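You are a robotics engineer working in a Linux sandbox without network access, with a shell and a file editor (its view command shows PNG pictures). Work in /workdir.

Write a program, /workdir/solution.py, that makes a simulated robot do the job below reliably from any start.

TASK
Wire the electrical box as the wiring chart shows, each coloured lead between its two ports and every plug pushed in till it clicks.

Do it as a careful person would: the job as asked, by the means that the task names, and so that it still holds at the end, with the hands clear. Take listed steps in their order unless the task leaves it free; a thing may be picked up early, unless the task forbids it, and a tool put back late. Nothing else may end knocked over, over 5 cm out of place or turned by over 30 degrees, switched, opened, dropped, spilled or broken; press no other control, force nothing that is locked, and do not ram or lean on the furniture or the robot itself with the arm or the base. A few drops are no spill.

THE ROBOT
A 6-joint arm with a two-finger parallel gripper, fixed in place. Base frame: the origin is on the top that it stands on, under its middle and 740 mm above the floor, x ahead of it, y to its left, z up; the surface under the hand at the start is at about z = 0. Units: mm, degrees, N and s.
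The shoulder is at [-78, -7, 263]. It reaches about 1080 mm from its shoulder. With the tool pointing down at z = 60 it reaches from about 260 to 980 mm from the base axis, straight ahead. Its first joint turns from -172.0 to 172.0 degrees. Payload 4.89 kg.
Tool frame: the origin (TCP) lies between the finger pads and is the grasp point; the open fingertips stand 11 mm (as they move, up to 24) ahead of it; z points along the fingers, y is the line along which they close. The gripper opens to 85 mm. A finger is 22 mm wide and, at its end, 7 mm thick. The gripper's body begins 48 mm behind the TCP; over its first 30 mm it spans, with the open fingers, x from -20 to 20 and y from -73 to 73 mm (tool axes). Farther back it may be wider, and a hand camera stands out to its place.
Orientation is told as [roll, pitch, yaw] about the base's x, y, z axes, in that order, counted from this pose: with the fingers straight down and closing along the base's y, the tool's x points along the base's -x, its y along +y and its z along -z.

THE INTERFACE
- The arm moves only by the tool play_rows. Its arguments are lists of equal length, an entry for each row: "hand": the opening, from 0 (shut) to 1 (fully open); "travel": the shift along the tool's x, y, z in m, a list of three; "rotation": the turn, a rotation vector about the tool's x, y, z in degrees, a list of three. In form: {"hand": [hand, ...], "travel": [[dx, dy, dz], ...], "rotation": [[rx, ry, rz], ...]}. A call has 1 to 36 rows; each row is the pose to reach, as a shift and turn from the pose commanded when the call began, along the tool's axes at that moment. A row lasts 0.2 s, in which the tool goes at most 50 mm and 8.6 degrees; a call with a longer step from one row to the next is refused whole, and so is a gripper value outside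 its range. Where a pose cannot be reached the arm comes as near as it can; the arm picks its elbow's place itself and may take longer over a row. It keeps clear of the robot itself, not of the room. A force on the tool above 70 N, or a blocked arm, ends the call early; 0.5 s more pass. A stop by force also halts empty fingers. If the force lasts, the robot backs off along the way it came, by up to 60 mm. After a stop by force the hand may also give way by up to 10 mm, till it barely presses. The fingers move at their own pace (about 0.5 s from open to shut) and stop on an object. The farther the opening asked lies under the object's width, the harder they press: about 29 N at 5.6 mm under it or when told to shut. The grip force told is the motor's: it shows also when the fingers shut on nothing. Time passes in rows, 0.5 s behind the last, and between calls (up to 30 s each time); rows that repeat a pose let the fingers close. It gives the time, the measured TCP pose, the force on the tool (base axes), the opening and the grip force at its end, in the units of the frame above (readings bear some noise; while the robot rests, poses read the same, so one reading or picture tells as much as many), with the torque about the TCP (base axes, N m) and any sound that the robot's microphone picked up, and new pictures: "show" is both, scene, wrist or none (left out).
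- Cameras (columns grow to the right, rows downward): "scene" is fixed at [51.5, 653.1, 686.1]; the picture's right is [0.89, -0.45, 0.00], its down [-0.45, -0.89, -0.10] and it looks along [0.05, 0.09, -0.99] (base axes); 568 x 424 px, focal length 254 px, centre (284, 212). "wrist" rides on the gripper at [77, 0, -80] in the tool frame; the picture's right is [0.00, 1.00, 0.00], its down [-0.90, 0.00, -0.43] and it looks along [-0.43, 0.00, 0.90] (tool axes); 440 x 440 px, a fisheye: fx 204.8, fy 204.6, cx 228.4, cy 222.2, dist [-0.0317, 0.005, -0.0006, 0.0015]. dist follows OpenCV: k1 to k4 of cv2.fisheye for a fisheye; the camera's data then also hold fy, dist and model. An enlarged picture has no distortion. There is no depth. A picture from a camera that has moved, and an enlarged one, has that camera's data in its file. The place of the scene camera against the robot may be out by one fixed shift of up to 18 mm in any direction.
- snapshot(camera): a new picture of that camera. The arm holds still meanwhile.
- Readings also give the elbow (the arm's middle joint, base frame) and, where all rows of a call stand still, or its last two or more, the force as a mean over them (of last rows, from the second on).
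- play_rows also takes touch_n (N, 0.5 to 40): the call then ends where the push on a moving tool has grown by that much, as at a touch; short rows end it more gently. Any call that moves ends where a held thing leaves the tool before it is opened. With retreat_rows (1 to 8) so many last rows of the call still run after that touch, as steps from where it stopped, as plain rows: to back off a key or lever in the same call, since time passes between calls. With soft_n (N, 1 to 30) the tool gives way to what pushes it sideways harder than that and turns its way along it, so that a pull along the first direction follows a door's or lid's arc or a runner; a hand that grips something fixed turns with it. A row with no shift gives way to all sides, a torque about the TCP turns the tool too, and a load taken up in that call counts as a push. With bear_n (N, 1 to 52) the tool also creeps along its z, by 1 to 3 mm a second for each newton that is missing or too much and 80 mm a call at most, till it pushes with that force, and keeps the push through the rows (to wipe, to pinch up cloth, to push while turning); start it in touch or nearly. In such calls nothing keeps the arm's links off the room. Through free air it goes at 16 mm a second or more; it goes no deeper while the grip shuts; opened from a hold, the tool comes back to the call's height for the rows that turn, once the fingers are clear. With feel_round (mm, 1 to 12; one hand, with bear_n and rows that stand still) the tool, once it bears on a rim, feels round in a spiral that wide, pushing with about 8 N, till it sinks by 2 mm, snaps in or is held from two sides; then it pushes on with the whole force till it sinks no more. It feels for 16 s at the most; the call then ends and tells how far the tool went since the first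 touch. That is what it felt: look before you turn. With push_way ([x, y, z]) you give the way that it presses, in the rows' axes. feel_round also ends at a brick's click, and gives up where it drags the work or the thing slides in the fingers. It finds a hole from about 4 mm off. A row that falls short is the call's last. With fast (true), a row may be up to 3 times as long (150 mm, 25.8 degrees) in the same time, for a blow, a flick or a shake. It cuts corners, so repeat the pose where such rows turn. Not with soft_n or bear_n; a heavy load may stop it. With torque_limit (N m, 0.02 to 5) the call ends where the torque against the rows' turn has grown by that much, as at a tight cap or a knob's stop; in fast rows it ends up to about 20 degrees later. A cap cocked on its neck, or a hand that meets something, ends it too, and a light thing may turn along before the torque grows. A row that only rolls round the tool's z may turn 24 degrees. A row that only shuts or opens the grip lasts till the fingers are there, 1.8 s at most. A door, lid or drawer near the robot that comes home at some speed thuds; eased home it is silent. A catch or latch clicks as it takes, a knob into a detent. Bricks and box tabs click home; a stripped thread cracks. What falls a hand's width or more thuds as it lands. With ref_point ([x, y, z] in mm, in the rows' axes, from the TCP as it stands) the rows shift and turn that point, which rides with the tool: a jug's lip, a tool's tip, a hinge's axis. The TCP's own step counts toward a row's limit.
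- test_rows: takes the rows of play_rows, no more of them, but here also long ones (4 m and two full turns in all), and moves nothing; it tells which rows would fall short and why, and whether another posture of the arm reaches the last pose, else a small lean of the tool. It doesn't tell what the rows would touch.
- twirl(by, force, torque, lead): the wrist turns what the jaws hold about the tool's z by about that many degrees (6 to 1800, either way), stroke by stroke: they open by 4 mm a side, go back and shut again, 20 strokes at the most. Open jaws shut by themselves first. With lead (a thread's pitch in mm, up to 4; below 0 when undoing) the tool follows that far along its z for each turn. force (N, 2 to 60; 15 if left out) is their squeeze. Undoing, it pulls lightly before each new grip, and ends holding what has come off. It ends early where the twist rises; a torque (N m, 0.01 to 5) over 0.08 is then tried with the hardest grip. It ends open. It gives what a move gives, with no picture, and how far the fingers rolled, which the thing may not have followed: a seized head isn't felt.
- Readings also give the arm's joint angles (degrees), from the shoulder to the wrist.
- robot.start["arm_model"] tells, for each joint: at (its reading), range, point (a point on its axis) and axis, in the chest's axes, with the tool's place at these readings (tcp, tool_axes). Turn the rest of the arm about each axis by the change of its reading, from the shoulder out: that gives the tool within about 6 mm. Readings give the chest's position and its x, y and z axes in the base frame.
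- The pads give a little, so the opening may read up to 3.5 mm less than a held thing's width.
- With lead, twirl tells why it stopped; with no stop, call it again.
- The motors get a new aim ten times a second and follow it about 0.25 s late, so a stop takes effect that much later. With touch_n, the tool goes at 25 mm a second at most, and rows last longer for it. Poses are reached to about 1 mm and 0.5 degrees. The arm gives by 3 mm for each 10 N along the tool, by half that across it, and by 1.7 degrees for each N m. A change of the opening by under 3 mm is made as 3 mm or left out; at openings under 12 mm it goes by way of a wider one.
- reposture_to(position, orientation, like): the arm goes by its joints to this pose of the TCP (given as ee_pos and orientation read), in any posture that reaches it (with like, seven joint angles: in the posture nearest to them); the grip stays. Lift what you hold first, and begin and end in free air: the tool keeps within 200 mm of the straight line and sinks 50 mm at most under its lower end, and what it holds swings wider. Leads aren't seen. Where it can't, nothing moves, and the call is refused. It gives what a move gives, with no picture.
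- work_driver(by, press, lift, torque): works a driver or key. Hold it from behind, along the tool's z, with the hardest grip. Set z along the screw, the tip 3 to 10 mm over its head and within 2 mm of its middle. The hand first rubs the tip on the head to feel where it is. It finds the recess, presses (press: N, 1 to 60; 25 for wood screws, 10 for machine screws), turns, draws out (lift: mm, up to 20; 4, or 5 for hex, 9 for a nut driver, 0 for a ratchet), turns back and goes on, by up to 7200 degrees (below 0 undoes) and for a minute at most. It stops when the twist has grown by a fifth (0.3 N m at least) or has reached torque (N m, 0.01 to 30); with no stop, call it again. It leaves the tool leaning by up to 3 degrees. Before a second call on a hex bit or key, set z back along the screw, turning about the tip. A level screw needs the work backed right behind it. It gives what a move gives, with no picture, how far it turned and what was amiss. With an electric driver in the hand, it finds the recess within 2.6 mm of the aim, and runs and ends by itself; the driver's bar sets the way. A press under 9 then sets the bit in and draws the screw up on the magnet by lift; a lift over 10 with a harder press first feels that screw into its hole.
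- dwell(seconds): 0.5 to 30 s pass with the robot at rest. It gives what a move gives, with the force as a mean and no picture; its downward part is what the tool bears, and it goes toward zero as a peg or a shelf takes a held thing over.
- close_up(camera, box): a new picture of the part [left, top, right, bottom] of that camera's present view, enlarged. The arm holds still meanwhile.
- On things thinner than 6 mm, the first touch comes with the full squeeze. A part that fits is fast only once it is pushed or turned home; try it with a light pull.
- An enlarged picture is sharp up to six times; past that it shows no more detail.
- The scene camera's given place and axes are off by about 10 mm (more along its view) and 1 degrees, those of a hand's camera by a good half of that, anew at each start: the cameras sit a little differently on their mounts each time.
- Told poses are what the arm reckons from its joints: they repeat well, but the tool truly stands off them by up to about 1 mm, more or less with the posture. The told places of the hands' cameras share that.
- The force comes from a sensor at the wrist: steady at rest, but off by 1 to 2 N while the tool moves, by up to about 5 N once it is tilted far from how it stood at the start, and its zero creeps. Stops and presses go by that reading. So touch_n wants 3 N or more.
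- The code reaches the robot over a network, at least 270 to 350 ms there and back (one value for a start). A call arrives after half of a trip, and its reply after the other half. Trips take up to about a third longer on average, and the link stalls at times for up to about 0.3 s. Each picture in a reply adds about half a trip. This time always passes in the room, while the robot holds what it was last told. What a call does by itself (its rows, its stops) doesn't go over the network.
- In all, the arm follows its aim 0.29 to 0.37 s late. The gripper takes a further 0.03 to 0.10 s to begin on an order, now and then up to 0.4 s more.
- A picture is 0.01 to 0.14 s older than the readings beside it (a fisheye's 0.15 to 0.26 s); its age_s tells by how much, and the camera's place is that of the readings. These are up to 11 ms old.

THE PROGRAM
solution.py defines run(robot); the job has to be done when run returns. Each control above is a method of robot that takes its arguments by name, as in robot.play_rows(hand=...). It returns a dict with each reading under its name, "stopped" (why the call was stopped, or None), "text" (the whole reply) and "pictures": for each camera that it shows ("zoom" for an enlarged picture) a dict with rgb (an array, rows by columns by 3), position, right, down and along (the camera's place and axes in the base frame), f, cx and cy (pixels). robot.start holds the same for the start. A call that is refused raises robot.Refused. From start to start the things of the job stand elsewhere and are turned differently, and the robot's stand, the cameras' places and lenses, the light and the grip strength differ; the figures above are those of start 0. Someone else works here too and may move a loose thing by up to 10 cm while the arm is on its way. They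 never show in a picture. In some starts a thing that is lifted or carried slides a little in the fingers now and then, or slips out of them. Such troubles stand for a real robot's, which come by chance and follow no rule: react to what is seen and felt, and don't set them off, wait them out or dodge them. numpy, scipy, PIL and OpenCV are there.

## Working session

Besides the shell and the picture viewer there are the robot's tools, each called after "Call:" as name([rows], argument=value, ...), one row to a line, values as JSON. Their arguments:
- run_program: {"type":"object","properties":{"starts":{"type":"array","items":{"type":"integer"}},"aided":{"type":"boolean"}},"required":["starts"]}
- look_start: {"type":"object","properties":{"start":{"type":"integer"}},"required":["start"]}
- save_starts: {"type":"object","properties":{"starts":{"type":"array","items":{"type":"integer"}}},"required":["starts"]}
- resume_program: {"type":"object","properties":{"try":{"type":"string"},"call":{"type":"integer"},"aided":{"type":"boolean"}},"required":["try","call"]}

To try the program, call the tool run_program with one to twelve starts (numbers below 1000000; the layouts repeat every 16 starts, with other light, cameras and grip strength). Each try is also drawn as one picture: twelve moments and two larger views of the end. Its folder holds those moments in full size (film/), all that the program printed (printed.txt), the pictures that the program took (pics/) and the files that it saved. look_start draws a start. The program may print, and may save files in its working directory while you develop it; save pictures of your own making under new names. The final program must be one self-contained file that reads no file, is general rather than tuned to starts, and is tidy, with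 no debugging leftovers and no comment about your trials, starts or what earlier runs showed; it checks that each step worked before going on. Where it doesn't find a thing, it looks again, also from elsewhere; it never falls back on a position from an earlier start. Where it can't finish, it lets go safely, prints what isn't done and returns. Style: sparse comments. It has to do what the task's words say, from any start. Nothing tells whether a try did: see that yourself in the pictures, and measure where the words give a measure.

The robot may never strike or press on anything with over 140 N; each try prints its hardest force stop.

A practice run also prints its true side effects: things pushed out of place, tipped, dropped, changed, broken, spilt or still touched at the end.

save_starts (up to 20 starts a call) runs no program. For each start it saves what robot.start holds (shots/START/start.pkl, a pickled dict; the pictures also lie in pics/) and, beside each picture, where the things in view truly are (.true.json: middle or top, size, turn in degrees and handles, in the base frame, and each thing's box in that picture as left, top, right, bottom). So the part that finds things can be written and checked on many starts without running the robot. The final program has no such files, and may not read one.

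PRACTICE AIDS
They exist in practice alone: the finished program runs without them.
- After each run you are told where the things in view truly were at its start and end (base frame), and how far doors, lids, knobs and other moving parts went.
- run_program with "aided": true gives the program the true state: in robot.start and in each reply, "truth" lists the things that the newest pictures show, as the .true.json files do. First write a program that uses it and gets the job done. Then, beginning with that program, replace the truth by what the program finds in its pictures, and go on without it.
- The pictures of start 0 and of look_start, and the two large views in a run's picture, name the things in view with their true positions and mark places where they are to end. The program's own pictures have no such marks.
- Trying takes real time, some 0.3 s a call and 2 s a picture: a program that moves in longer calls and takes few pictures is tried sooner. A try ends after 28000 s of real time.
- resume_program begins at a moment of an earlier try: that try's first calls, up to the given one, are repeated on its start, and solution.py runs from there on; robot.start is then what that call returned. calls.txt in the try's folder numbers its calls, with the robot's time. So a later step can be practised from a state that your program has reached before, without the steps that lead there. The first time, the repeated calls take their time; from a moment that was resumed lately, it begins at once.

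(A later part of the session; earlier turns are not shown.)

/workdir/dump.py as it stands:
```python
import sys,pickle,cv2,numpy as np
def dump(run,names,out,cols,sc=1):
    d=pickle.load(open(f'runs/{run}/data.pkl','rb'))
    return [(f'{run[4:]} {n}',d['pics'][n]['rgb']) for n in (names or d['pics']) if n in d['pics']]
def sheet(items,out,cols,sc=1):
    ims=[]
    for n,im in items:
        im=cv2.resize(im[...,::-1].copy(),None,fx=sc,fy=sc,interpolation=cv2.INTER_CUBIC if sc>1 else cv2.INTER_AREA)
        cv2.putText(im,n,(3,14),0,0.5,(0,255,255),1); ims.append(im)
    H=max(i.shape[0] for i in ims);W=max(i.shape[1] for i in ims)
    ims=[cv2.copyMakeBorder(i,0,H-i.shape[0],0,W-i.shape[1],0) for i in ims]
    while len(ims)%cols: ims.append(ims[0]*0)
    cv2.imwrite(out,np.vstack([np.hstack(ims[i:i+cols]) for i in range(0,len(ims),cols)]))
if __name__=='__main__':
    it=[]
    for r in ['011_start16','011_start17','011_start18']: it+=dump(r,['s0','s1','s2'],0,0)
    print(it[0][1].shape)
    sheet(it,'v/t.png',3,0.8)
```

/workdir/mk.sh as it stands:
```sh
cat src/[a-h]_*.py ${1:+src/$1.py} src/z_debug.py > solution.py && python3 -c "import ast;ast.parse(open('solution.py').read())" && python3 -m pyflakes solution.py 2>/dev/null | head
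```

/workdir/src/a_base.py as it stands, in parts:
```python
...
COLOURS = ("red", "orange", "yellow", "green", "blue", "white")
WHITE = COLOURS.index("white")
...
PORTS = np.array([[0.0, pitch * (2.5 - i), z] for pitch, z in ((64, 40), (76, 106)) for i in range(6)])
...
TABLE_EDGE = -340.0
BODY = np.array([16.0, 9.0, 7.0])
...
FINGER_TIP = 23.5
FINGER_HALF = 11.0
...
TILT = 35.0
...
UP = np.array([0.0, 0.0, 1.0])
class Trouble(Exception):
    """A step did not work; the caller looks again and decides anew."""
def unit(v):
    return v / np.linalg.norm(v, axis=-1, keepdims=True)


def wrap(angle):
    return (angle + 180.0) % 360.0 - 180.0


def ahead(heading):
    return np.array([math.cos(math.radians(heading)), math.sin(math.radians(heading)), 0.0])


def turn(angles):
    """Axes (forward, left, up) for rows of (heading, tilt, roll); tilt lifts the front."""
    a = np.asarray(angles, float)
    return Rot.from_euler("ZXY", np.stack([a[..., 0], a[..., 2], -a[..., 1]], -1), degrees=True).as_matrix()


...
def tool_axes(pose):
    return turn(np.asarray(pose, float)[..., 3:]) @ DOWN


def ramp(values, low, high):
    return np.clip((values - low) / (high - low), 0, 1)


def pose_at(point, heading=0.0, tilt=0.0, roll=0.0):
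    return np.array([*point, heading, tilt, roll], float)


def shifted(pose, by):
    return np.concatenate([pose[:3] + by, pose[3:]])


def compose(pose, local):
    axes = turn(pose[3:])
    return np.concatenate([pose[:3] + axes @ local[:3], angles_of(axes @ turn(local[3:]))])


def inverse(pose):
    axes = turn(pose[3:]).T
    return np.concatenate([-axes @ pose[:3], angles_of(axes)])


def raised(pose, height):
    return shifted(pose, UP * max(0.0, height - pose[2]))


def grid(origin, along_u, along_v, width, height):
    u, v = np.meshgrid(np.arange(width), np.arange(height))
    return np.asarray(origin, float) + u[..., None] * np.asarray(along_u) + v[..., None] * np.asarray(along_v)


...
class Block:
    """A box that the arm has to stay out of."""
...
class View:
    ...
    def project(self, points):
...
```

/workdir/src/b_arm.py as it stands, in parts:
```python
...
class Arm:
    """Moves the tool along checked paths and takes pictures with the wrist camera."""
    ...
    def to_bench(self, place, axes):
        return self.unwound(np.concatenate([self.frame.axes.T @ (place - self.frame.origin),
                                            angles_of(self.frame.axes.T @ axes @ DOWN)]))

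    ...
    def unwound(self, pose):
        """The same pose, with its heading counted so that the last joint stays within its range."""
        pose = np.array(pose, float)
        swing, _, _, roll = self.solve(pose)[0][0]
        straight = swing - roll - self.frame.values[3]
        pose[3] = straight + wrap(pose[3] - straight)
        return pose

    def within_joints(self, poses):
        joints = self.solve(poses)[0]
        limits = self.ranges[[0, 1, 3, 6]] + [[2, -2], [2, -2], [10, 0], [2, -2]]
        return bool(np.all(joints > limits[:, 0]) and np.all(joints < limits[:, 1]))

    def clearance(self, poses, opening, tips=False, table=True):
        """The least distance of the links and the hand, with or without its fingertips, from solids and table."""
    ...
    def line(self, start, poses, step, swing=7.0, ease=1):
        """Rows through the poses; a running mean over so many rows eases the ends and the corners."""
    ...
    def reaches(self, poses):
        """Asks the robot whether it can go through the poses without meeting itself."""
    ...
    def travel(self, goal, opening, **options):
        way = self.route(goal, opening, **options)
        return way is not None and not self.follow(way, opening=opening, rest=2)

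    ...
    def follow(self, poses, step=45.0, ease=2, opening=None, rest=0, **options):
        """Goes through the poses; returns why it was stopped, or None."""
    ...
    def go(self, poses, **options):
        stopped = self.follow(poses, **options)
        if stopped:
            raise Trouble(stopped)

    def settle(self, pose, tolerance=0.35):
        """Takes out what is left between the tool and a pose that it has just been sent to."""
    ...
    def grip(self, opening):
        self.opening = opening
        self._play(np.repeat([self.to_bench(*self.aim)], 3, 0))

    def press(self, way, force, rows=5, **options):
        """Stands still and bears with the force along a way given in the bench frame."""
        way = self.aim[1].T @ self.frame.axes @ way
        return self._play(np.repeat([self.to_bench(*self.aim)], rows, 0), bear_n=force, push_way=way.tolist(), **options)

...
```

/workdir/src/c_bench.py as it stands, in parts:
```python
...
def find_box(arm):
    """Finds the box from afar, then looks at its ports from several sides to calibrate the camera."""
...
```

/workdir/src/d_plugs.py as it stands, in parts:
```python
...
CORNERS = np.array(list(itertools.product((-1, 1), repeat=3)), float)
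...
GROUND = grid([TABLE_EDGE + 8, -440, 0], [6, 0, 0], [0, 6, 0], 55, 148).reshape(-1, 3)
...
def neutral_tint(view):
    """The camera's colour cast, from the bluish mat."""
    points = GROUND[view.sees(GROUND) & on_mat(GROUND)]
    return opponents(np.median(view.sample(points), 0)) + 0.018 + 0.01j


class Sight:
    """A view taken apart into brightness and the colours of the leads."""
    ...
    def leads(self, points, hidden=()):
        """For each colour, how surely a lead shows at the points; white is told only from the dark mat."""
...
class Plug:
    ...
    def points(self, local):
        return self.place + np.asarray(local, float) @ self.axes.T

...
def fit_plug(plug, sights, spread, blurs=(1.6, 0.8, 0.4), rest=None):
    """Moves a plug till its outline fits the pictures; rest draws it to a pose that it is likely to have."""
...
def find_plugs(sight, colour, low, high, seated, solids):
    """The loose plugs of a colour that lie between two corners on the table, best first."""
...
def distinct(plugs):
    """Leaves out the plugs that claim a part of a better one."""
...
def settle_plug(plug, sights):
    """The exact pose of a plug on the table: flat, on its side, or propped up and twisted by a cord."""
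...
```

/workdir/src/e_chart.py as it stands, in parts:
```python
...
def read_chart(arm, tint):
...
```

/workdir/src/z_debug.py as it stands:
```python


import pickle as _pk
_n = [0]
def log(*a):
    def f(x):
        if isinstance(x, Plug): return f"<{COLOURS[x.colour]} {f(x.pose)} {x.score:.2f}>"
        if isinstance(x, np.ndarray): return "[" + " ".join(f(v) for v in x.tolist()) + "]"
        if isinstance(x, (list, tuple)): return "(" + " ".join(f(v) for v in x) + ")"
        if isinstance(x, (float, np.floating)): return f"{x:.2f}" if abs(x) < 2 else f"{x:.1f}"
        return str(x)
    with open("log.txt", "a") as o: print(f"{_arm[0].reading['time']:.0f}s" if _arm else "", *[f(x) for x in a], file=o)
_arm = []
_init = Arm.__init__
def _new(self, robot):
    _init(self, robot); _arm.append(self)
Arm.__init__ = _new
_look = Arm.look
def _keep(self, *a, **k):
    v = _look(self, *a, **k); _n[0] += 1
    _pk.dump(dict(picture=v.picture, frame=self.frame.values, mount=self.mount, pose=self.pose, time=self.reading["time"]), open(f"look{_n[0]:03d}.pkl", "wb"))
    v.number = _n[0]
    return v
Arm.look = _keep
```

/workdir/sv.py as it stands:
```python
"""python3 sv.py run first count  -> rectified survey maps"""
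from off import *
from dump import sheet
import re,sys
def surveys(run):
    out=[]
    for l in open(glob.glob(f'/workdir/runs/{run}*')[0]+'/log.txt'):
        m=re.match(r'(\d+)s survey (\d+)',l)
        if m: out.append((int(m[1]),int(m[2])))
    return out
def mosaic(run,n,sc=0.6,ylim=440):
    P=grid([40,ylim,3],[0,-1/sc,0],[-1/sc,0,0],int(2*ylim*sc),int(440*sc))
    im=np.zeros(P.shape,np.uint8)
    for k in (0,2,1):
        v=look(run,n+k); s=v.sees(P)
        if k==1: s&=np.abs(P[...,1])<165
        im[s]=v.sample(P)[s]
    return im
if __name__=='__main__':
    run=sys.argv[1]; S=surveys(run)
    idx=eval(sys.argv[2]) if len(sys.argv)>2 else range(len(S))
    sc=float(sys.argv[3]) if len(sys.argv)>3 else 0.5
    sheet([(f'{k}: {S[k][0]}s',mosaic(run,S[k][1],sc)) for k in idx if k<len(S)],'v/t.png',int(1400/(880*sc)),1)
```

View /workdir/v/t.png

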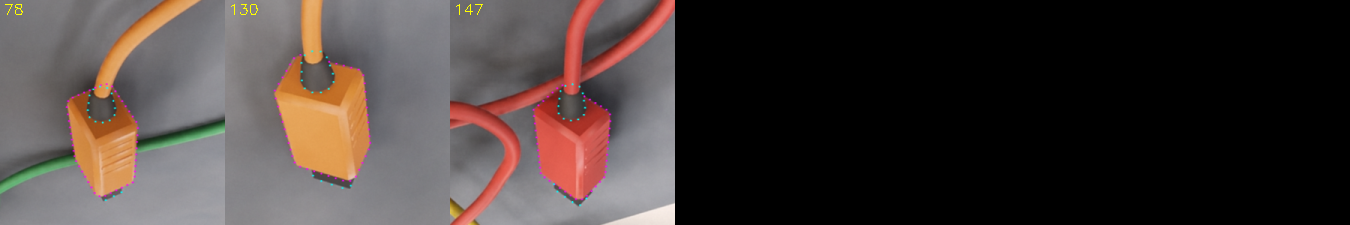

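```bash
cd /workdir && cat > src/f_table.py <<'E'


# ---------------------------------------------------------------- the leads on the table, and where to take hold

MAP = grid([TABLE_EDGE, -480, 3], [1, 0, 0], [0, 1, 0], 340, 960)
NEAR = grid([-45, -30, 0], [1, 0, 0], [0, 1, 0], 91, 61)
GRASP_OPENING = 28.0


def band(points, width):
    """The cells of the map along a line through points on the table."""
    cells = np.zeros(MAP.shape[:2], np.uint8)
    cv2.polylines(cells, [(np.array(points)[:, :2] - MAP[0, 0, :2]).round().astype(np.int32)], False, 1, width)
    return cells > 0


class Table:
    """The loose plugs, and a map of the cords, from pictures taken at one place above the mat."""

    def __init__(self, sights, spans, wanted, seated, solids, doubt):
        self.sights = sights
        found = [plug for sight, (low, high) in zip(sights, spans) for colour in np.flatnonzero(wanted)
                 for plug in find_plugs(sight, colour, (TABLE_EDGE + 5, low), (70, high), seated, solids)]
        found = [plug for plug in distinct(found) if plug.score > (0.6 if plug.colour == WHITE else 0.4)]
        found.sort(key=lambda plug: doubt(plug) - plug.score)
        self.plugs = [plug for colour, count in enumerate(wanted) for plug in [p for p in found if p.colour == colour][:count]]
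        self.masks = np.max([sight.leads(MAP) for sight in sights], 0) > 0.5

    def sight_of(self, plug):
        return min(self.sights, key=lambda sight: np.linalg.norm(sight.view.project(plug.place) - len(sight.light) / 2))

    def others(self, plug):
        return [other for other in self.plugs if np.linalg.norm(other.place - plug.place) > 14]

    def partner(self, plug):
        return next((other for other in self.others(plug) if other.colour == plug.colour), None)

    def crossings(self, colour):
        """How often other leads lie over this one."""
        own = self.masks[colour].copy()
        for plug in self.plugs:
            if plug.colour == colour:
                own |= band(plug.points([[-12, 0, 0], [-27, 0, 0]]), 5)
        own = own.astype(np.uint8)
        others = cv2.dilate(np.delete(self.masks, colour, 0).any(0).astype(np.uint8), np.ones((5, 5)))
        _, pieces, stats, _ = cv2.connectedComponentsWithStats(own)
        joined = cv2.connectedComponents(own | others)[1]
        groups = [joined[pieces == k][0] for k in np.flatnonzero(stats[:, 4] > 30)[1:]]
        return len(groups) - len(set(groups))

    def litter(self, colours, points, width):
        """The area of these leads, in square centimetres, along a line on the table."""
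        return float(self.masks[:, band(points, width)][list(colours)].any(0).sum()) / 100


class Grasp:
    """A way to take a plug: the tool's lean, its turn, how far forward, and how high the fingertips stay."""

    def __init__(self, tilt, roll, flip, along, low):
        self.lean, self.along, self.low = (flip, tilt, roll), along, low
        self.cost = abs(tilt - TILT) / 40 + abs(roll) / 15 + flip / 400 + abs(along + 1.5) / 16 + low / 20

    def local(self, plug, level=False):
        """The tool in the plug's axes; with level, as it is once the pads have squared the plug up."""
        flip, tilt, roll = self.lean
        pose = pose_at((0, 0, 0), flip, tilt, 0 if level else roll)
        across, closing, along = tool_axes(pose).T
        height = self.low + FINGER_HALF * abs(across[2]) + 18 * abs(closing[2]) - plug.half_height
        return shifted(pose, [self.along, 0, height] + 0.1 * tilt * ahead(flip) - FINGER_TIP * along)

    def pose(self, plug):
        """The tool on the bench, raised where a fingertip would meet the table."""
        pose = compose(plug.upright, self.local(plug))
        across, closing, along = tool_axes(pose).T
        lowest = pose[2] + FINGER_TIP * along[2] - FINGER_HALF * abs(across[2]) - 18 * abs(closing[2])
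        return shifted(pose, UP * max(0.0, 1.0 - lowest))

    def obstruction(self, plug, around):
        """How much lies where the fingers would come down and close."""
        cords, bodies, cover = around
        pose = self.local(plug, True)
        across, _, along = tool_axes(pose).T
        x, y = NEAR[..., 0], np.abs(NEAR[..., 1])

        def under(height):
            offset = np.stack([x, 0 * x, 0 * x + height - plug.half_height], -1) - pose[:3]
            return (np.abs(offset @ across) < FINGER_HALF + 1.5) & (offset @ along < FINGER_TIP + 0.5)
        swept = (y > plug.half_width) & (y < GRASP_OPENING / 2 + 9)
        low, high = under(4.2) * (self.low < 4.2), under(8) | under(13)
        return float(np.sum(swept * (cords * (low / 12 + high / 250) + bodies * high / 8) + cover * high / 15))


GRASPS = [Grasp(tilt, 0, 0, along, low) for tilt in (35, 29, 41) for along in (-1.5, -6) for low in (1.5, 5.2)]
GRASPS += [Grasp(*values) for values in itertools.product((15, 0, -15, -30), (0, -10, 10, -20, 20), (0, 180), (0, -13, 13), (1.5, 5.2))]


def surroundings(plug, sight, others):
    """Maps round a plug, in its axes: cords beside it, other plugs beside it, and cords over it."""
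    ground = plug.place * [1, 1, 0] + NEAR @ turn([plug.heading, 0, 0]).T
    cords = sight.leads(ground + 3 * UP, [plug]).max(0)
    bodies = cv2.morphologyEx(sight.leads(ground + 11 * UP, [plug]).max(0), cv2.MORPH_OPEN, np.ones((10, 10)))
    for other in others:
        local = (ground + other.place[2] * UP - other.place) @ other.axes
        bodies = np.maximum(bodies, (np.abs(local[..., 0] - 2) < 24) & (np.abs(local[..., 1]) < BODY[1]))
    on_top = sight.leads(ground + (plug.place[2] + plug.half_height + 2) * UP)
    strange = np.delete(on_top, plug.colour, 0).max(0) * (on_top[plug.colour] < 0.3)
    return cords, bodies, cv2.erode(strange, np.ones((2, 2))) * (np.abs(NEAR[..., 0]) < 15) * (np.abs(NEAR[..., 1]) < 6)
E
cat > src/g_job.py <<'E'


# ---------------------------------------------------------------- holding a plug

SEATED = -16.5
LINED_UP = -44.0


def plug_at(port, depth):
    return pose_at(PORTS[port] + [depth, 0, 0])


class Hand:
    """Takes plugs, carries them and pushes them home. The grip is the tool's pose in the held plug's axes."""

    def __init__(self, arm, tint):
        self.arm, self.tint = arm, tint
        self.held = self.grip = self.way_out = None
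        self.rolls = itertools.cycle((52.0, -52.0))

    def look(self, points, margin=4.0):
        return Sight(self.arm.look(points, margin), self.tint)

    @property
    def plug_pose(self):
        return compose(self.arm.pose, inverse(self.grip))

    def approach(self, pose):
        """The offset from which the open hand can come to a pose, from above or along its fingers; or None."""
        if self.arm.clearance(pose, GRASP_OPENING) < 4:
            return None
        for offset in (45 * UP, -45 * tool_axes(pose)[:, 2]):
            poses = [shifted(pose, share * offset) for share in np.linspace(0, 1, 6)]
            if self.arm.within_joints(poses) and self.arm.clearance(poses, GRASP_OPENING, True, False) > 3:
                return offset
        return None

    def suits(self, port, grip):
        """Whether the hand, with this grip, can push a plug home."""
        pose = compose(plug_at(port, SEATED), grip)
        across, _, along = tool_axes(pose).T
        front = pose[0] + FINGER_TIP * along[0] + FINGER_HALF * abs(across[0])
        return front < -1.5 and abs(wrap(pose[3])) < 20 and self.arm.within_joints(pose) and self.arm.clearance(pose, 18) > 4

    def close_on(self, plug, grasp, offset):
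        """Comes down on a plug from the offset and grips it."""
        arm, pose = self.arm, grasp.pose(plug)
        arm.go([shifted(pose, 0.4 * offset)], step=15)
        arm.go([pose], step=5, touch_n=6)
        arm.grip(0)
        log("width", arm.width, arm.pose - arm.unwound(pose), arm.force)
        if not 12 < arm.width < 24:
            raise Trouble("the fingers did not close on the plug")
        lift = pose[2] - compose(plug.upright, grasp.local(plug))[2]
        self.held, self.grip, self.way_out = plug, shifted(grasp.local(plug, True), lift * UP), offset

    @property
    def holds_flat(self):
        return abs(self.arm.width - 2 * BODY[1]) < 0.65

    def move(self, poses, **options):
        """Moves the held plug through poses of its own; returns why it was stopped, or None."""
        stopped = self.arm.follow([compose(pose, self.grip) for pose in poses], **options)
        if self.arm.width < 10:
            self.grip = None
            raise Trouble("the plug slipped out")
        return stopped

    def carry(self, ways):
        """Lifts the plug out and takes the first clear way, a list of legs (poses, step, ease)."""
        arm = self.arm
        out = shifted(self.plug_pose, 0.7 * self.way_out)
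        for way in ways:
            poses = [compose(pose, self.grip) for pose in [out] + [pose for leg in way for pose in leg[0]]]
            if arm.within_joints(poses) and arm.clearance(arm.line(poses[0], poses[1:], 15.0), 18) > 4 and arm.reaches(poses):
                log("carry", *[pose[:4] for leg in way for pose in leg[0]])
                for leg, step, ease in [([out], 15, 2), *way]:
                    stopped = self.move(leg, step=step, ease=ease)
                    if stopped:
                        raise Trouble(stopped)
                return
        raise Trouble("there is no way to carry the plug")

    def check_grip(self):
        """Sees how the plug sits in the fingers; returns how far that moved its nose."""
        expected = Plug(self.held.colour, self.plug_pose)
        sight = self.look(expected.points(CORNERS * [24, 16, 16]))
        rest = expected.pose, np.array([2, 0.5, 1, 1, 2, 1])
        fits = [fit_plug(Plug(expected.colour, expected.pose + [0, 0, 0, 0, tilt, 0]), [sight],
                         (spread, 0.4, spread, 0.5, 2 * spread, 0.5), (2.0, 1.0, 0.5, 0.3), rest)
                for tilt, spread in ((0, 1.0), (-10, 4.0), (10, 4.0))]
        seen = max(fits, key=lambda fit: fit.score)
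        log("held", sight.view.number, seen.pose - expected.pose, [f.score for f in fits], self.arm.width)
        if seen.score < 0.2:
            raise Trouble("the plug was not seen in the fingers")
        self.grip = compose(inverse(seen.pose), self.arm.pose)
        return np.linalg.norm((seen.points([26, 0, 0]) - expected.points([26, 0, 0]))[1:])

    def push_home(self, port):
        """Pushes the held plug in; true if it clicked."""
        arm = self.arm
        arm.heard = ""
        self.move([plug_at(port, SEATED + 3.5)], step=2.5, touch_n=13, rest=1)
        log("push", self.plug_pose[0], arm.force, arm.heard)
        if self.plug_pose[0] > SEATED - 6:
            arm.press([1, 0, 0], 28)
            log("press", self.plug_pose[0], arm.force, arm.heard)
        return "snap" in arm.heard

    def insert(self, port):
        self.move([plug_at(port, LINED_UP)], rest=2)
        for offset in ((0, 0), (0, 0), (0, 0.9), (0, -0.9), (0.9, 0), (-0.9, 0)):
            for _ in range(3):
                moved = self.check_grip()
                if not self.suits(port, self.grip):
                    raise Trouble("the plug has slid too far in the fingers")
                self.grip = shifted(self.grip, [0, *offset])
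                near = plug_at(port, LINED_UP + 10 * (moved < 2))
                self.move([near], step=8, rest=2)
                if moved < 2:
                    break
            self.arm.settle(compose(near, self.grip))
            if self.push_home(port):
                self.release()
                return
            self.move([plug_at(port, LINED_UP)], step=6, rest=2)
        raise Trouble("the plug did not go in")

    def release(self):
        """Opens the fingers where they are and draws them back."""
        arm = self.arm
        arm.grip(max(GRASP_OPENING, arm.width + 6))
        self.grip = None
        pose = arm.to_bench(*arm.aim)
        arm.follow([shifted(pose, -45 * tool_axes(pose)[:, 2])], step=15, rest=1)

    def lay_down(self, place):
        """Sets the held plug on the table; one that is held by its wide faces is rolled over."""
        pose = pose_at([*place[:2], BODY[2] + 0.5], place[3])
        if self.arm.width < 16:
            poses = (pose_at([*place[:2], 22], place[3], 0, next(self.rolls)) for _ in range(2))
            pose = next((p for p in poses if self.arm.reaches([compose(p, self.grip)])), pose)
        while self.arm.clearance(compose(pose, self.grip), GRASP_OPENING) < 4 and pose[2] < 60:
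            pose[2] += 2
        self.move([shifted(pose, 12 * UP)], step=15)
        self.move([pose], step=4, touch_n=4)
        self.release()

    def let_go(self):
        """Lays down what is still held, in the open, and draws the hand back."""
        if self.grip is not None and self.arm.width > 10:
            now = self.plug_pose
            place = now if now[2] < 25 else pose_at((np.clip(now[0], -250, -170), now[1], 30), now[3])
            try:
                self.move([pose_at((*place[:2], now[2]), now[3]), place], step=25)
                self.lay_down(place)
                return
            except Trouble:
                pass
        self.release()


# ---------------------------------------------------------------- the job

HANG = 390.0
SURVEY_POSES = np.array([(-93, 0, 350, 0, 0, 0), (-130, 90, 330, 15, 0, 0), (-130, -90, 300, -15, 0, 0)], float)
UNREACHABLE = 30.0


class Job:
    def __init__(self, arm):
        self.arm = arm
        self.seated = {}
        self.failures = collections.Counter()
        self.chance = np.random.default_rng(0)
        find_box(arm)
        self.far = -np.sign((arm.frame.axes.T @ -arm.frame.origin)[1])
        self.rise(0)
        self.hand = Hand(arm, neutral_tint(arm.look(GROUND)))
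        self.wiring = read_chart(arm, self.hand.tint)
        self.furniture = list(arm.solids)
        log("chart", self.wiring.ravel(), arm.solids[-1].place)

    def open_ports(self, colour):
        return [port for port in self.wiring[colour] if port not in self.seated]

    def anchor(self, colour):
        """Where the cord of a lead leaves its one seated plug, or None."""
        return next((PORTS[port] + [-40, 0, 0] for port in self.wiring[colour] if port in self.seated), None)

    def note(self, port, colour):
        """Records the colour seated in a port, or with None that the port is empty."""
        self.seated.pop(port, None)
        if colour is not None:
            self.seated[port] = Plug(colour, plug_at(port, SEATED))
        self.arm.solids = self.furniture + [Block((-21, -8, -6), (16, 8, 6), plug.pose) for plug in self.seated.values()]

    @staticmethod
    def spot(plug):
        return (plug.colour, *np.round(plug.place[:2] / 25))

    def rise(self, vantage):
        if not any(self.arm.travel(pose, GRASP_OPENING) for pose in np.roll(SURVEY_POSES, -vantage, 0)):
            raise Trouble("there is no way to a place above the mat")

    def survey(self, vantage):
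        self.rise(vantage)
        reach = 470 if vantage == 0 else 540
        spans = [(135, reach), (-165, 165), (-reach, -135)]
        sights = [self.hand.look(np.array([[x, y, 0] for x in (TABLE_EDGE, 50) for y in span])) for span in spans]
        wanted = [len(self.open_ports(colour)) for colour in range(len(COLOURS))]
        self.table = Table(sights, spans, wanted, list(self.seated.values()), self.furniture,
                           lambda plug: 0.15 * self.failures[self.spot(plug)])
        log("survey", sights[0].view.number, *self.table.plugs)

    def curl(self, plug):
        """The side to which the cord bends from this plug: 1 for its left, -1 for its right."""
        other = self.table.partner(plug)
        return self.far if other is None else math.copysign(1, (other.place - plug.place) @ plug.axes[:, 1])

    def lanes(self, plug, port, side):
        """How far from the box a lead's loose end can be laid, curling to one side: (cost, x), best first."""
        y, options = PORTS[port, 1], []
        strangers = [colour for colour in range(len(COLOURS)) if colour != plug.colour]
        loose = [colour for colour in strangers if self.anchor(colour) is None]
        for x in (-195, -225, -255):
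            cord = [(-40, y), (-150, y - 20 * side), (x, y + 10 * side), (x, y + 60 * side)]
            cost = (0.3 * self.table.litter(strangers, [(x, y + 75 * side), (x, y + 105 * side)], 50)
                    + 0.6 * self.table.litter(loose, cord, 20) + abs(x + 235) / 80 + 2.5 * (side != self.far))
            reach = np.array(MAP[band(cord, 2)])
            cost += sum(1.5 * ramp(np.linalg.norm(reach - other.place, axis=1).min(), 50, 25)
                        for other in self.table.plugs if other.colour != plug.colour)
            options.append((cost, x))
        return sorted(options)

    def direct(self, plug, grasp, port):
        """Whether a grasp serves to push the plug home, with no long way round for the wrist."""
        swing = self.arm.unwound(grasp.pose(plug))[3] - self.arm.unwound(plug_at(port, SEATED))[3]
        return not plug.on_side and grasp.lean[1] > 25 and abs(swing) < 225 and self.hand.suits(port, grasp.local(plug, True))

    def grasps(self, plug, sight, port):
        """The clear grasps of a plug as (cost, grasp, approach), best first; needing a second pick costs more."""
        around = surroundings(plug, sight, self.table.others(plug))
        costs = np.array([grasp.cost + grasp.obstruction(plug, around) + 2.0 * (grasp.lean[1] < 25 or not self.direct(plug, grasp, port))
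                          for grasp in GRASPS])
        costs += self.failures[self.spot(plug)] * self.chance.uniform(0, 2, len(costs))
        for k in np.argsort(costs)[:150]:
            offset = self.hand.approach(GRASPS[k].pose(plug))
            if offset is not None:
                yield costs[k], GRASPS[k], offset

    def choose(self):
        """The next plug and its port. The lower row comes first, since plugs above would be in the hand's way."""
        lower = [port for port in range(6) if port not in self.seated]
        options = []
        for plug in self.table.plugs:
            port = self.open_ports(plug.colour)[0]
            if lower and port not in lower:
                continue
            cost = next(self.grasps(plug, self.table.sight_of(plug), port), (UNREACHABLE,))[0] + 3 * max(0, 0.8 - plug.score)
            cost += 1.5 * self.table.crossings(plug.colour) + self.failures[plug.colour] + 3.0 * self.failures[self.spot(plug)]
            if self.anchor(plug.colour) is None:
                side = self.curl(plug)
                cost += self.lanes(plug, port, side)[0][0]
                cost += 0.4 * sum(0 < side * (PORTS[other, 1] - PORTS[port, 1]) < 130 for other in lower)
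            options.append((cost, plug, port))
        log("costs", [(COLOURS[p.colour], c, self.table.crossings(p.colour)) for c, p, _ in options])
        return min(options, key=lambda option: option[0], default=(0, None, None))[1:]

    def examine(self, plug):
        """Looks at a plug from nearby."""
        inward = unit(np.array([-170, 0, 0]) - plug.place * [1, 1, 0] + 1e-3)
        views = itertools.product((0, 60, 120), (plug.heading, 0), (130, 190))
        if not any(self.arm.travel(pose_at(plug.place + inward * aside + UP * height - ahead(heading) * 10, heading, 10), GRASP_OPENING)
                   for aside, heading, height in views):
            raise Trouble("there is no way to look at the plug")
        sight = self.hand.look(plug.place + CORNERS * [58, 58, 0])
        found = find_plugs(sight, plug.colour, plug.place[:2] - 25, plug.place[:2] + 25, list(self.seated.values()), self.furniture)
        found = [p for p in found if p.score > (0.7 if p.colour == WHITE else 0.45)]
        log("examine", sight.view.number, *found)
        if not found:
            raise Trouble("the plug is not where it was")
        return settle_plug(max(found, key=lambda p: p.score - np.linalg.norm(p.place - plug.place) / 60), [sight]), sight

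    def pick(self, plug, port):
        """Takes hold of a plug; true if the hold serves to push it home."""
        plug, sight = self.examine(plug)
        refused = set()
        for cost, grasp, offset in self.grasps(plug, sight, port):
            pose = grasp.pose(plug)
            if grasp.lean not in refused and self.arm.travel(shifted(pose, offset), GRASP_OPENING, then=[pose]):
                break
            refused.add(grasp.lean)
        else:
            raise Trouble("no grasp reaches the plug")
        nearer = self.hand.look(plug.place + CORNERS * [30, 30, 7])
        again = settle_plug(plug, [sight, nearer])
        log("grasp", nearer.view.number, again, plug, cost, grasp.lean, grasp.along, grasp.low, offset)
        if again.score < 0.65 * plug.score or np.linalg.norm(again.place - plug.place) > 8:
            raise Trouble("the plug has been moved")
        if self.hand.approach(grasp.pose(again)) is None:
            raise Trouble("the plug lies otherwise than it seemed")
        self.hand.close_on(again, grasp, offset)
        return self.hand.holds_flat and grasp.lean[1] > 25 and self.hand.suits(port, self.hand.grip)

    def hanging_ways(self, plug, port):
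        """Ways that lift a loose lead clear, slowly lest it swing, and lay its other end flat behind the lane of the port."""
        side, y = self.curl(plug), PORTS[port, 1]
        below = (self.table.partner(plug) or plug).place
        for (inward, height), (_, x), turned in itertools.product(((0.0, HANG), (0.3, HANG), (0.6, HANG - 30)),
                                                                  self.lanes(plug, port, side), (60, 90, 30)):
            lift = pose_at((np.clip(below[0] + 30, -190, -90), below[1] * (1 - inward), 280), self.hand.held.upright[3] * (1 - inward))
            top = pose_at(np.array([x, y + side * 100 * (1 - inward), height]) + 45 * ahead(side * turned), side * turned)
            down = [shifted(top, -50 * UP), pose_at((x + 25, y, 170), 0.8 * top[3]), pose_at((-100, y, 70)), plug_at(port, LINED_UP)]
            yield [([lift], 30, 3), ([raised(lift, height)], 8, 2), ([top], 35, 5), (down, 25, 5)]

    def low_ways(self, goal):
        """Ways to a place in front of the box that keep a plugged cord slack."""
        now, anchor = self.hand.plug_pose, self.anchor(self.hand.held.colour)
        toward = ((goal[:3] if anchor is None else anchor + [-110, 0, 0]) - now[:3]) * [1, 1, 0]
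        height = max(goal[2] + 40, 80)
        for share, back in ((0.3, 0), (0.7, 0), (0.3, 40), (0.9, 60)):
            start = pose_at([*(now[:2] + share * toward[:2] - [back, 0]), min(height, 100)], now[3])
            yield [([start, pose_at((min(goal[0], -120), goal[1], height), goal[3]),
                     shifted(goal, [-35 * (goal[2] > 30), 0, 15]), goal], 30, 3)]

    def free_places(self, port):
        """Places with little else on them, from which the held plug can be taken for its port; best first."""
        plug, anchor, places = self.hand.held, self.anchor(self.hand.held.colour), []
        strangers = [colour for colour in range(len(COLOURS)) if colour != plug.colour]
        facing = wrap(plug.heading)
        for x, y, heading in itertools.product(range(-100, -261, -30), range(-280, 281, 20), {round(facing), np.clip(round(facing), -45, 45)}):
            place = pose_at((x, y, 30), heading)
            if anchor is None or 120 < np.linalg.norm(place[:3] - 25 * ahead(heading) - anchor) < 210:
                cost = np.linalg.norm(place[:2] - plug.place[:2]) / 120 + abs(heading - facing) / 120
                places.append((cost + (abs(x + 130) / 100 if anchor is None else abs(x + 220) / 100), place))
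        places = [(cost + 0.4 * self.table.litter(strangers, [place[:3] - 20 * ahead(place[3]), place[:3] + 10 * ahead(place[3])], 65), place)
                  for cost, place in sorted(places, key=lambda pair: pair[0])[:150]]
        for _, place in sorted(places, key=lambda pair: pair[0]):
            there = Plug(plug.colour, shifted(place, (BODY[2] - 30) * UP))
            poses = [shifted(GRASPS[0].pose(there), [0, 25 * side, 0]) for side in (-1, 1)]
            if self.direct(there, GRASPS[0], port) and all(self.hand.approach(pose) is not None for pose in poses) and self.arm.reaches(poses):
                yield place

    def transfer(self, plug, port):
        """Plugs a plug in; one that cannot be held for that is first laid where it can."""
        hand = self.hand
        if self.pick(plug, port):
            hand.carry(self.hanging_ways(plug, port) if self.anchor(plug.colour) is None else self.low_ways(plug_at(port, LINED_UP)))
            hand.insert(port)
            self.note(port, plug.colour)
            log("SEATED", port)
        else:
            self.failures[self.spot(plug)] += 1
            hand.carry(way for place in itertools.islice(self.free_places(port), 6) for way in self.low_ways(place))
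            hand.lay_down(hand.plug_pose)
            log("STAGED")

    def work(self):
        vantage = 0
        for _ in range(24):
            if len(self.seated) == len(PORTS):
                return
            plug = None
            try:
                self.survey(vantage)
                plug, port = self.choose()
                vantage = 0 if plug is not None else vantage + 1
                if vantage > 2:
                    return
                if plug is not None:
                    log("next", plug, port)
                    self.transfer(plug, port)
            except Trouble as trouble:
                log("TROUBLE", trouble)
                if plug is not None:
                    self.failures.update([plug.colour, self.spot(plug)])
                self.hand.let_go()


def run(robot):
    arm = Arm(robot)
    job = Job(arm)
    job.work()
    job.survey(0)
    print("seated", len(job.seated))
E
cat > rep.sh <<'E'
for r in runs/$1*; do echo "== $r: $(grep -c SEATED $r/log.txt) seated, $(grep -c STAGED $r/log.txt) staged, $(grep -c ' push' $r/log.txt) pushes, $(tail -1 $r/log.txt | cut -d' ' -f1)"; grep TROUBLE $r/log.txt | cut -c1-70 | sed 's/TROUBLE //' | head -${2:-8} | tr '\n' ';'; echo; done
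E
sh mk.sh
```

```text
(no output)
```

Call:
run_program(starts=[16,18,21,22])

```text
start 16: the program ran to its end; ended at 649 s after 373 calls; force stops 0; side effects: none; picture: runs/021_start16/film.png
truly, at the start (base frame, mm): green lead middle [96.0, 807.0, 3.0]; green plug middle [192.0, 818.0, 7.0], turned -82.0 degrees; green plug middle [199.0, 766.0, 7.0], turned -82.0 degrees; red lead middle [-41.0, 712.0, 3.0]; red plug middle [39.0, 783.0, 7.0], turned -62.0 degrees; red plug middle [63.0, 737.0, 7.0], turned -62.0 degrees; orange lead middle [72.0, 682.0, 3.0]; orange plug middle [174.0, 715.0, 7.0], turned -86.0 degrees; orange plug middle [178.0, 663.0, 7.0], turned -86.0 degrees; yellow lead middle [83.0, 548.0, 3.0]; yellow plug middle [189.0, 553.0, 7.0], turned -102.0 degrees; yellow plug middle [179.0, 502.0, 7.0], turned -102.0 degrees; blue lead middle [32.0, 446.0, 3.0]; blue plug middle [139.0, 457.0, 7.0], turned -98.0 degrees; blue plug middle [131.0, 406.0, 7.0], turned -98.0 degrees; white lead middle [-32.0, 356.0, 3.0]
truly, at the end (base frame, mm): green lead middle [139.0, 479.0, 66.0]; green plug middle [209.0, 562.0, 106.0], turned -90.0 degrees; green plug middle [209.0, 440.0, 40.0], turned -90.0 degrees; red lead middle [119.0, 755.0, 42.0]; red plug middle [209.0, 790.0, 106.0], turned -90.0 degrees; red plug middle [209.0, 696.0, 40.0], turned -90.0 degrees; orange lead middle [129.0, 445.0, 44.0]; orange plug middle [209.0, 410.0, 106.0], turned -90.0 degrees; orange plug middle [209.0, 504.0, 40.0], turned -90.0 degrees; yellow lead middle [35.0, 737.0, 15.0]; yellow plug middle [-143.0, 735.0, -7.0], turned 90.0 degrees; yellow plug middle [209.0, 760.0, 40.0], turned -90.0 degrees; blue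 lead middle [66.0, 694.0, 41.0]; blue plug middle [208.0, 713.0, 106.0], turned -85.0 degrees; blue plug middle [40.0, 573.0, 7.0], turned -159.0 degrees; white lead middle [129.0, 546.0, 46.0]
seated 11

start 18: the program ran to its end; ended at 970 s after 645 calls; force stops 0; side effects: none; picture: runs/021_start18/film.png
truly, at the start (base frame, mm): green lead middle [941.0, -114.0, 3.0]; green plug middle [997.0, -206.0, 7.0], turned -163.0 degrees; green plug middle [947.0, -221.0, 7.0], turned -163.0 degrees; red lead middle [839.0, -72.0, 3.0]; red plug middle [896.0, -162.0, 7.0], turned -162.0 degrees; red plug middle [847.0, -178.0, 7.0], turned -162.0 degrees; orange lead middle [745.0, -70.0, 3.0]; orange plug middle [791.0, -167.0, 7.0], turned -168.0 degrees; orange plug middle [740.0, -177.0, 7.0], turned -168.0 degrees; yellow lead middle [567.0, -74.0, 3.0]; yellow plug middle [593.0, -178.0, 7.0], turned 180.0 degrees; yellow plug middle [541.0, -178.0, 7.0], turned 180.0 degrees; blue lead middle [321.0, -71.0, 3.0]; blue plug middle [354.0, -173.0, 7.0], turned -176.0 degrees; blue plug middle [302.0, -177.0, 7.0], turned -176.0 degrees; white lead middle [233.0, -126.0, 3.0]
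truly, at the end (base frame, mm): green lead middle [514.0, -123.0, 50.0]; green plug middle [440.0, -209.0, 40.0], turned 179.0 degrees; green plug middle [562.0, -209.0, 106.0], turned -180.0 degrees; red lead middle [752.0, -114.0, 48.0]; red plug middle [790.0, -209.0, 106.0], turned -180.0 degrees; red plug middle [696.0, -209.0, 40.0], turned 180.0 degrees; orange lead middle [445.0, -121.0, 49.0]; orange plug middle [410.0, -209.0, 106.0], turned 180.0 degrees; orange plug middle [504.0, -209.0, 40.0], turned -180.0 degrees; yellow lead middle [685.0, -127.0, 47.0]; yellow plug middle [638.0, -209.0, 106.0], turned 180.0 degrees; yellow plug middle [760.0, -209.0, 40.0], turned -180.0 degrees; blue lead middle [661.0, -132.0, 45.0]; blue plug middle [568.0, -209.0, 40.0], turned 180.0 degrees; blue plug middle [714.0, -209.0, 107.0], turned -180.0 degrees; white lead middle [549.0, -126.0, 49.0]
seated 12

start 21: the program ran to its end; ended at 722 s after 389 calls; force stops 0; side effects: none; picture: runs/021_start21/film.png
truly, at the start (base frame, mm): green lead middle [978.0, -83.0, 3.0]; green plug middle [1014.0, -184.0, 7.0], turned -175.0 degrees; green plug middle [962.0, -189.0, 7.0], turned -175.0 degrees; red lead middle [776.0, -67.0, 3.0]; red plug middle [810.0, -143.0, 7.0], turned -145.0 degrees; red plug middle [767.0, -173.0, 7.0], turned -145.0 degrees; orange lead middle [723.0, 7.0, 3.0]; orange plug middle [760.0, -93.0, 7.0], turned -173.0 degrees; orange plug middle [709.0, -99.0, 7.0], turned -173.0 degrees; yellow lead middle [571.0, 2.0, 3.0]; yellow plug middle [649.0, -71.0, 7.0], turned -147.0 degrees; yellow plug middle [605.0, -99.0, 7.0], turned -147.0 degrees; blue lead middle [427.0, 21.0, 3.0]; blue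 plug middle [477.0, -65.0, 7.0], turned -170.0 degrees; blue plug middle [428.0, -94.0, 7.0], turned -170.0 degrees; white lead middle [408.0, 20.0, 6.0]
truly, at the end (base frame, mm): green lead middle [557.0, -115.0, 48.0]; green plug middle [612.0, -209.0, 106.0], turned -180.0 degrees; green plug middle [490.0, -209.0, 40.0], turned 180.0 degrees; red lead middle [820.0, -125.0, 51.0]; red plug middle [840.0, -209.0, 106.0], turned 180.0 degrees; red plug middle [746.0, -209.0, 40.0], turned -180.0 degrees; orange lead middle [493.0, -121.0, 50.0]; orange plug middle [460.0, -209.0, 106.0], turned 180.0 degrees; orange plug middle [554.0, -209.0, 40.0], turned -180.0 degrees; yellow lead middle [738.0, -123.0, 52.0]; yellow plug middle [688.0, -209.0, 106.0], turned 180.0 degrees; yellow plug middle [810.0, -209.0, 40.0], turned -180.0 degrees; blue lead middle [696.0, -117.0, 50.0]; blue plug middle [764.0, -209.0, 106.0], turned -180.0 degrees; blue plug middle [618.0, -209.0, 40.0], turned 180.0 degrees; white lead middle [600.0, -125.0, 50.0]
seated 12

start 22: the program ran to its end; ended at 972 s after 616 calls; force stops 1, the hardest at 70 N; side effects: none; picture: runs/021_start22/film.png
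truly, at the start (base frame, mm): green lead middle [309.0, 60.0, 3.0]; green plug middle [318.0, 167.0, 7.0], turned -19.0 degrees; green plug middle [367.0, 150.0, 7.0], turned -19.0 degrees; red lead middle [494.0, -37.0, 3.0]; red plug middle [425.0, 46.0, 7.0], turned 26.0 degrees; red plug middle [472.0, 68.0, 7.0], turned 26.0 degrees; orange lead middle [582.0, 17.0, 3.0]; orange plug middle [592.0, 123.0, 7.0], turned -19.0 degrees; orange plug middle [641.0, 106.0, 7.0], turned -19.0 degrees; yellow lead middle [741.0, -22.0, 3.0]; yellow plug middle [704.0, 78.0, 7.0], turned 6.0 degrees; yellow plug middle [755.0, 84.0, 7.0], turned 6.0 degrees; blue lead middle [889.0, -39.0, 3.0]; blue plug middle [825.0, 47.0, 7.0], turned 23.0 degrees; blue plug middle [873.0, 67.0, 7.0], turned 23.0 degrees; white lead middle [888.0, 58.0, 4.0]
truly, at the end (base frame, mm): green lead middle [754.0, 65.0, 60.0]; green plug middle [688.0, 159.0, 106.0], turned 0.0 degrees; green plug middle [810.0, 159.0, 40.0], turned 0.0 degrees; red lead middle [498.0, 69.0, 52.0]; red plug middle [554.0, 159.0, 40.0], turned 0.0 degrees; red plug middle [460.0, 159.0, 107.0], turned 1.0 degrees; orange lead middle [780.0, 60.0, 66.0]; orange plug middle [746.0, 159.0, 40.0], turned 0.0 degrees; orange plug middle [840.0, 159.0, 106.0], turned 0.0 degrees; yellow lead middle [563.0, 68.0, 45.0]; yellow plug middle [490.0, 159.0, 40.0], turned 0.0 degrees; yellow plug middle [612.0, 159.0, 106.0], turned 0.0 degrees; blue lead middle [621.0, 54.0, 29.0]; blue plug middle [682.0, 158.0, 41.0], turned -1.0 degrees; blue plug middle [565.0, 121.0, 10.0], turned 7.0 degrees; white lead middle [700.0, 72.0, 57.0]
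seated 12
```

```bash
cd /workdir; sh rep.sh 021
```

```text
== runs/021_start16: 11 seated, 1 staged, 11 pushes, 647s

== runs/021_start18: 12 seated, 6 staged, 12 pushes, 968s
353s there is no way to carry the plug;
== runs/021_start21: 12 seated, 1 staged, 12 pushes, 720s
538s the plug slipped out;
== runs/021_start22: 12 seated, 7 staged, 12 pushes, 970s
```

```bash
cd /workdir && python3 sv.py 021_start16 "range(15)"; grep -E "next|grasp|STAGED|carry" runs/021_start16/log.txt | sed 's/ 0.00//g; s/\.[0-9]*//g' | cut -c1-210
```

```text
39s next <white [-159 -290 7 -13] 1> 2
51s grasp 15 <white [-159 -290 6 -12 0 0] 0> <white [-159 -290 7 -12 1 0] 0> 0 (0 35 0) -1 1 [0 45]
57s carry [-117 -167 280 -8] [-117 -167 390 -8] [-202 141 390 60] [-202 141 340 60] [-200 32 170 48] [-100 32 70] [-44 32 40]
97s next <red [-160 134 7 26] 0> 1
109s grasp 21 <red [-160 134 6 27 0 -0] 0> <red [-161 134 7 27 1 -0] 0> 0 (0 35 0) -1 5 [0 45]
115s carry [-154 180 280 27] [-154 180 390 27] [-202 235 390 60] [-202 235 340 60] [-200 96 170 48] [-100 96 70] [-44 96 40]
153s next <blue [-93 -193 7 -10] 0> 3
164s grasp 27 <blue [-93 -193 7 -9 0 0] 0> <blue [-93 -193 7 -9 0 -0] 0> 0 (0 35 0) -1 1 [0 45]
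171s carry [-90 -142 280 -9] [-90 -142 390 -9] [-232 107 390 60] [-232 107 340 60] [-230 -32 170 48] [-100 -32 70] [-44 -32 40]
206s next <green [-24 166 7 8] 1> 5
217s grasp 33 <green [-25 165 6 7 1 0] 0> <green [-25 165 6 7 1 -0] 0> 0 (0 35 0) -1 1 [0 45]
223s carry [-90 216 280 7] [-90 216 390 7] [-232 -21 390 60] [-232 -21 340 60] [-230 -160 170 48] [-100 -160 70] [-44 -160 40]
261s next <yellow [-44 -97 7 -11] 1> 0
272s grasp 39 <yellow [-45 -97 7 -11 0 0] 0> <yellow [-45 -97 7 -11 0 -0] 0> 0 (0 35 0) -1 1 [0 45]
278s carry [-90 -47 280 -11] [-90 -47 390 -11] [-202 299 390 60] [-202 299 340 60] [-200 160 170 48] [-100 160 70] [-44 160 40]
317s next <orange [-46 62 7 3] 1> 4
327s grasp 45 <orange [-46 62 7 3 0 -0] 0> <orange [-46 62 7 3 0 -0] 0> 0 (0 35 0) -1 1 [-25 -1 36]
333s carry [-90 114 280 3] [-90 114 390 3] [-172 43 390 60] [-172 43 340 60] [-170 -96 170 48] [-100 -96 70] [-44 -96 40]
372s next <blue [-270 48 7 125] 0> 7
385s grasp 51 <blue [-271 48 6 126 0 -0] 0> <blue [-270 48 7 126 0 0] 0> 0 (0 35 0) -1 5 [0 45]
391s carry [-234 24 100 126] [-120 114 146] [-79 114 121] [-44 114 106]
417s next <red [-291 165 7 147] 0> 6
432s grasp 57 <red [-292 165 7 146 -1 -0] 0> <red [-292 165 7 146 -1 -0] 0> 0 (0 29 0) -1 5 [0 45]
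438s carry [-250 144 100 146] [-120 190 146] [-79 190 121] [-44 190 106]
468s next <white [-221 89 7 110] 0> 10
480s grasp 63 <white [-222 89 6 110 0 -0] 0> <white [-222 89 7 110 1 0] 0> 0 (0 29 0) -1 1 [0 45]
485s carry [-200 72 100 110] [-120 -114 146] [-79 -114 121] [-44 -114 106]
510s next <green [-267 -29 7 131] 0> 9
522s grasp 69 <green [-268 -29 7 131 -0 -0] 0> <green [-268 -29 7 131 0 -0] 0> 0 (0 35 0) -1 1 [0 45]
528s carry [-233 -68 100 132] [-120 -38 146] [-79 -38 121] [-44 -38 106]
556s next <orange [-91 47 7 79] 0> 11
566s grasp 75 <orange [-92 47 6 79 0 0] 0> <orange [-92 47 6 80 1 6] 0> 2 (0 15 0) 0 1 [0 45]
572s carry [-110 4 80 79] [-220 20 80 80] [-220 20 45 80] [-220 20 30 80]
584s STAGED
589s next <orange [-217 36 7 116] 0> 11
600s grasp 80 <orange [-217 35 9 118 -8 0] 0> <orange [-216 34 12 118 -9 -1] 0> 0 (0 35 0) -1 5 [0 45]
606s carry [-197 -4 100 118] [-120 -190 146] [-79 -190 121] [-44 -190 106]
```

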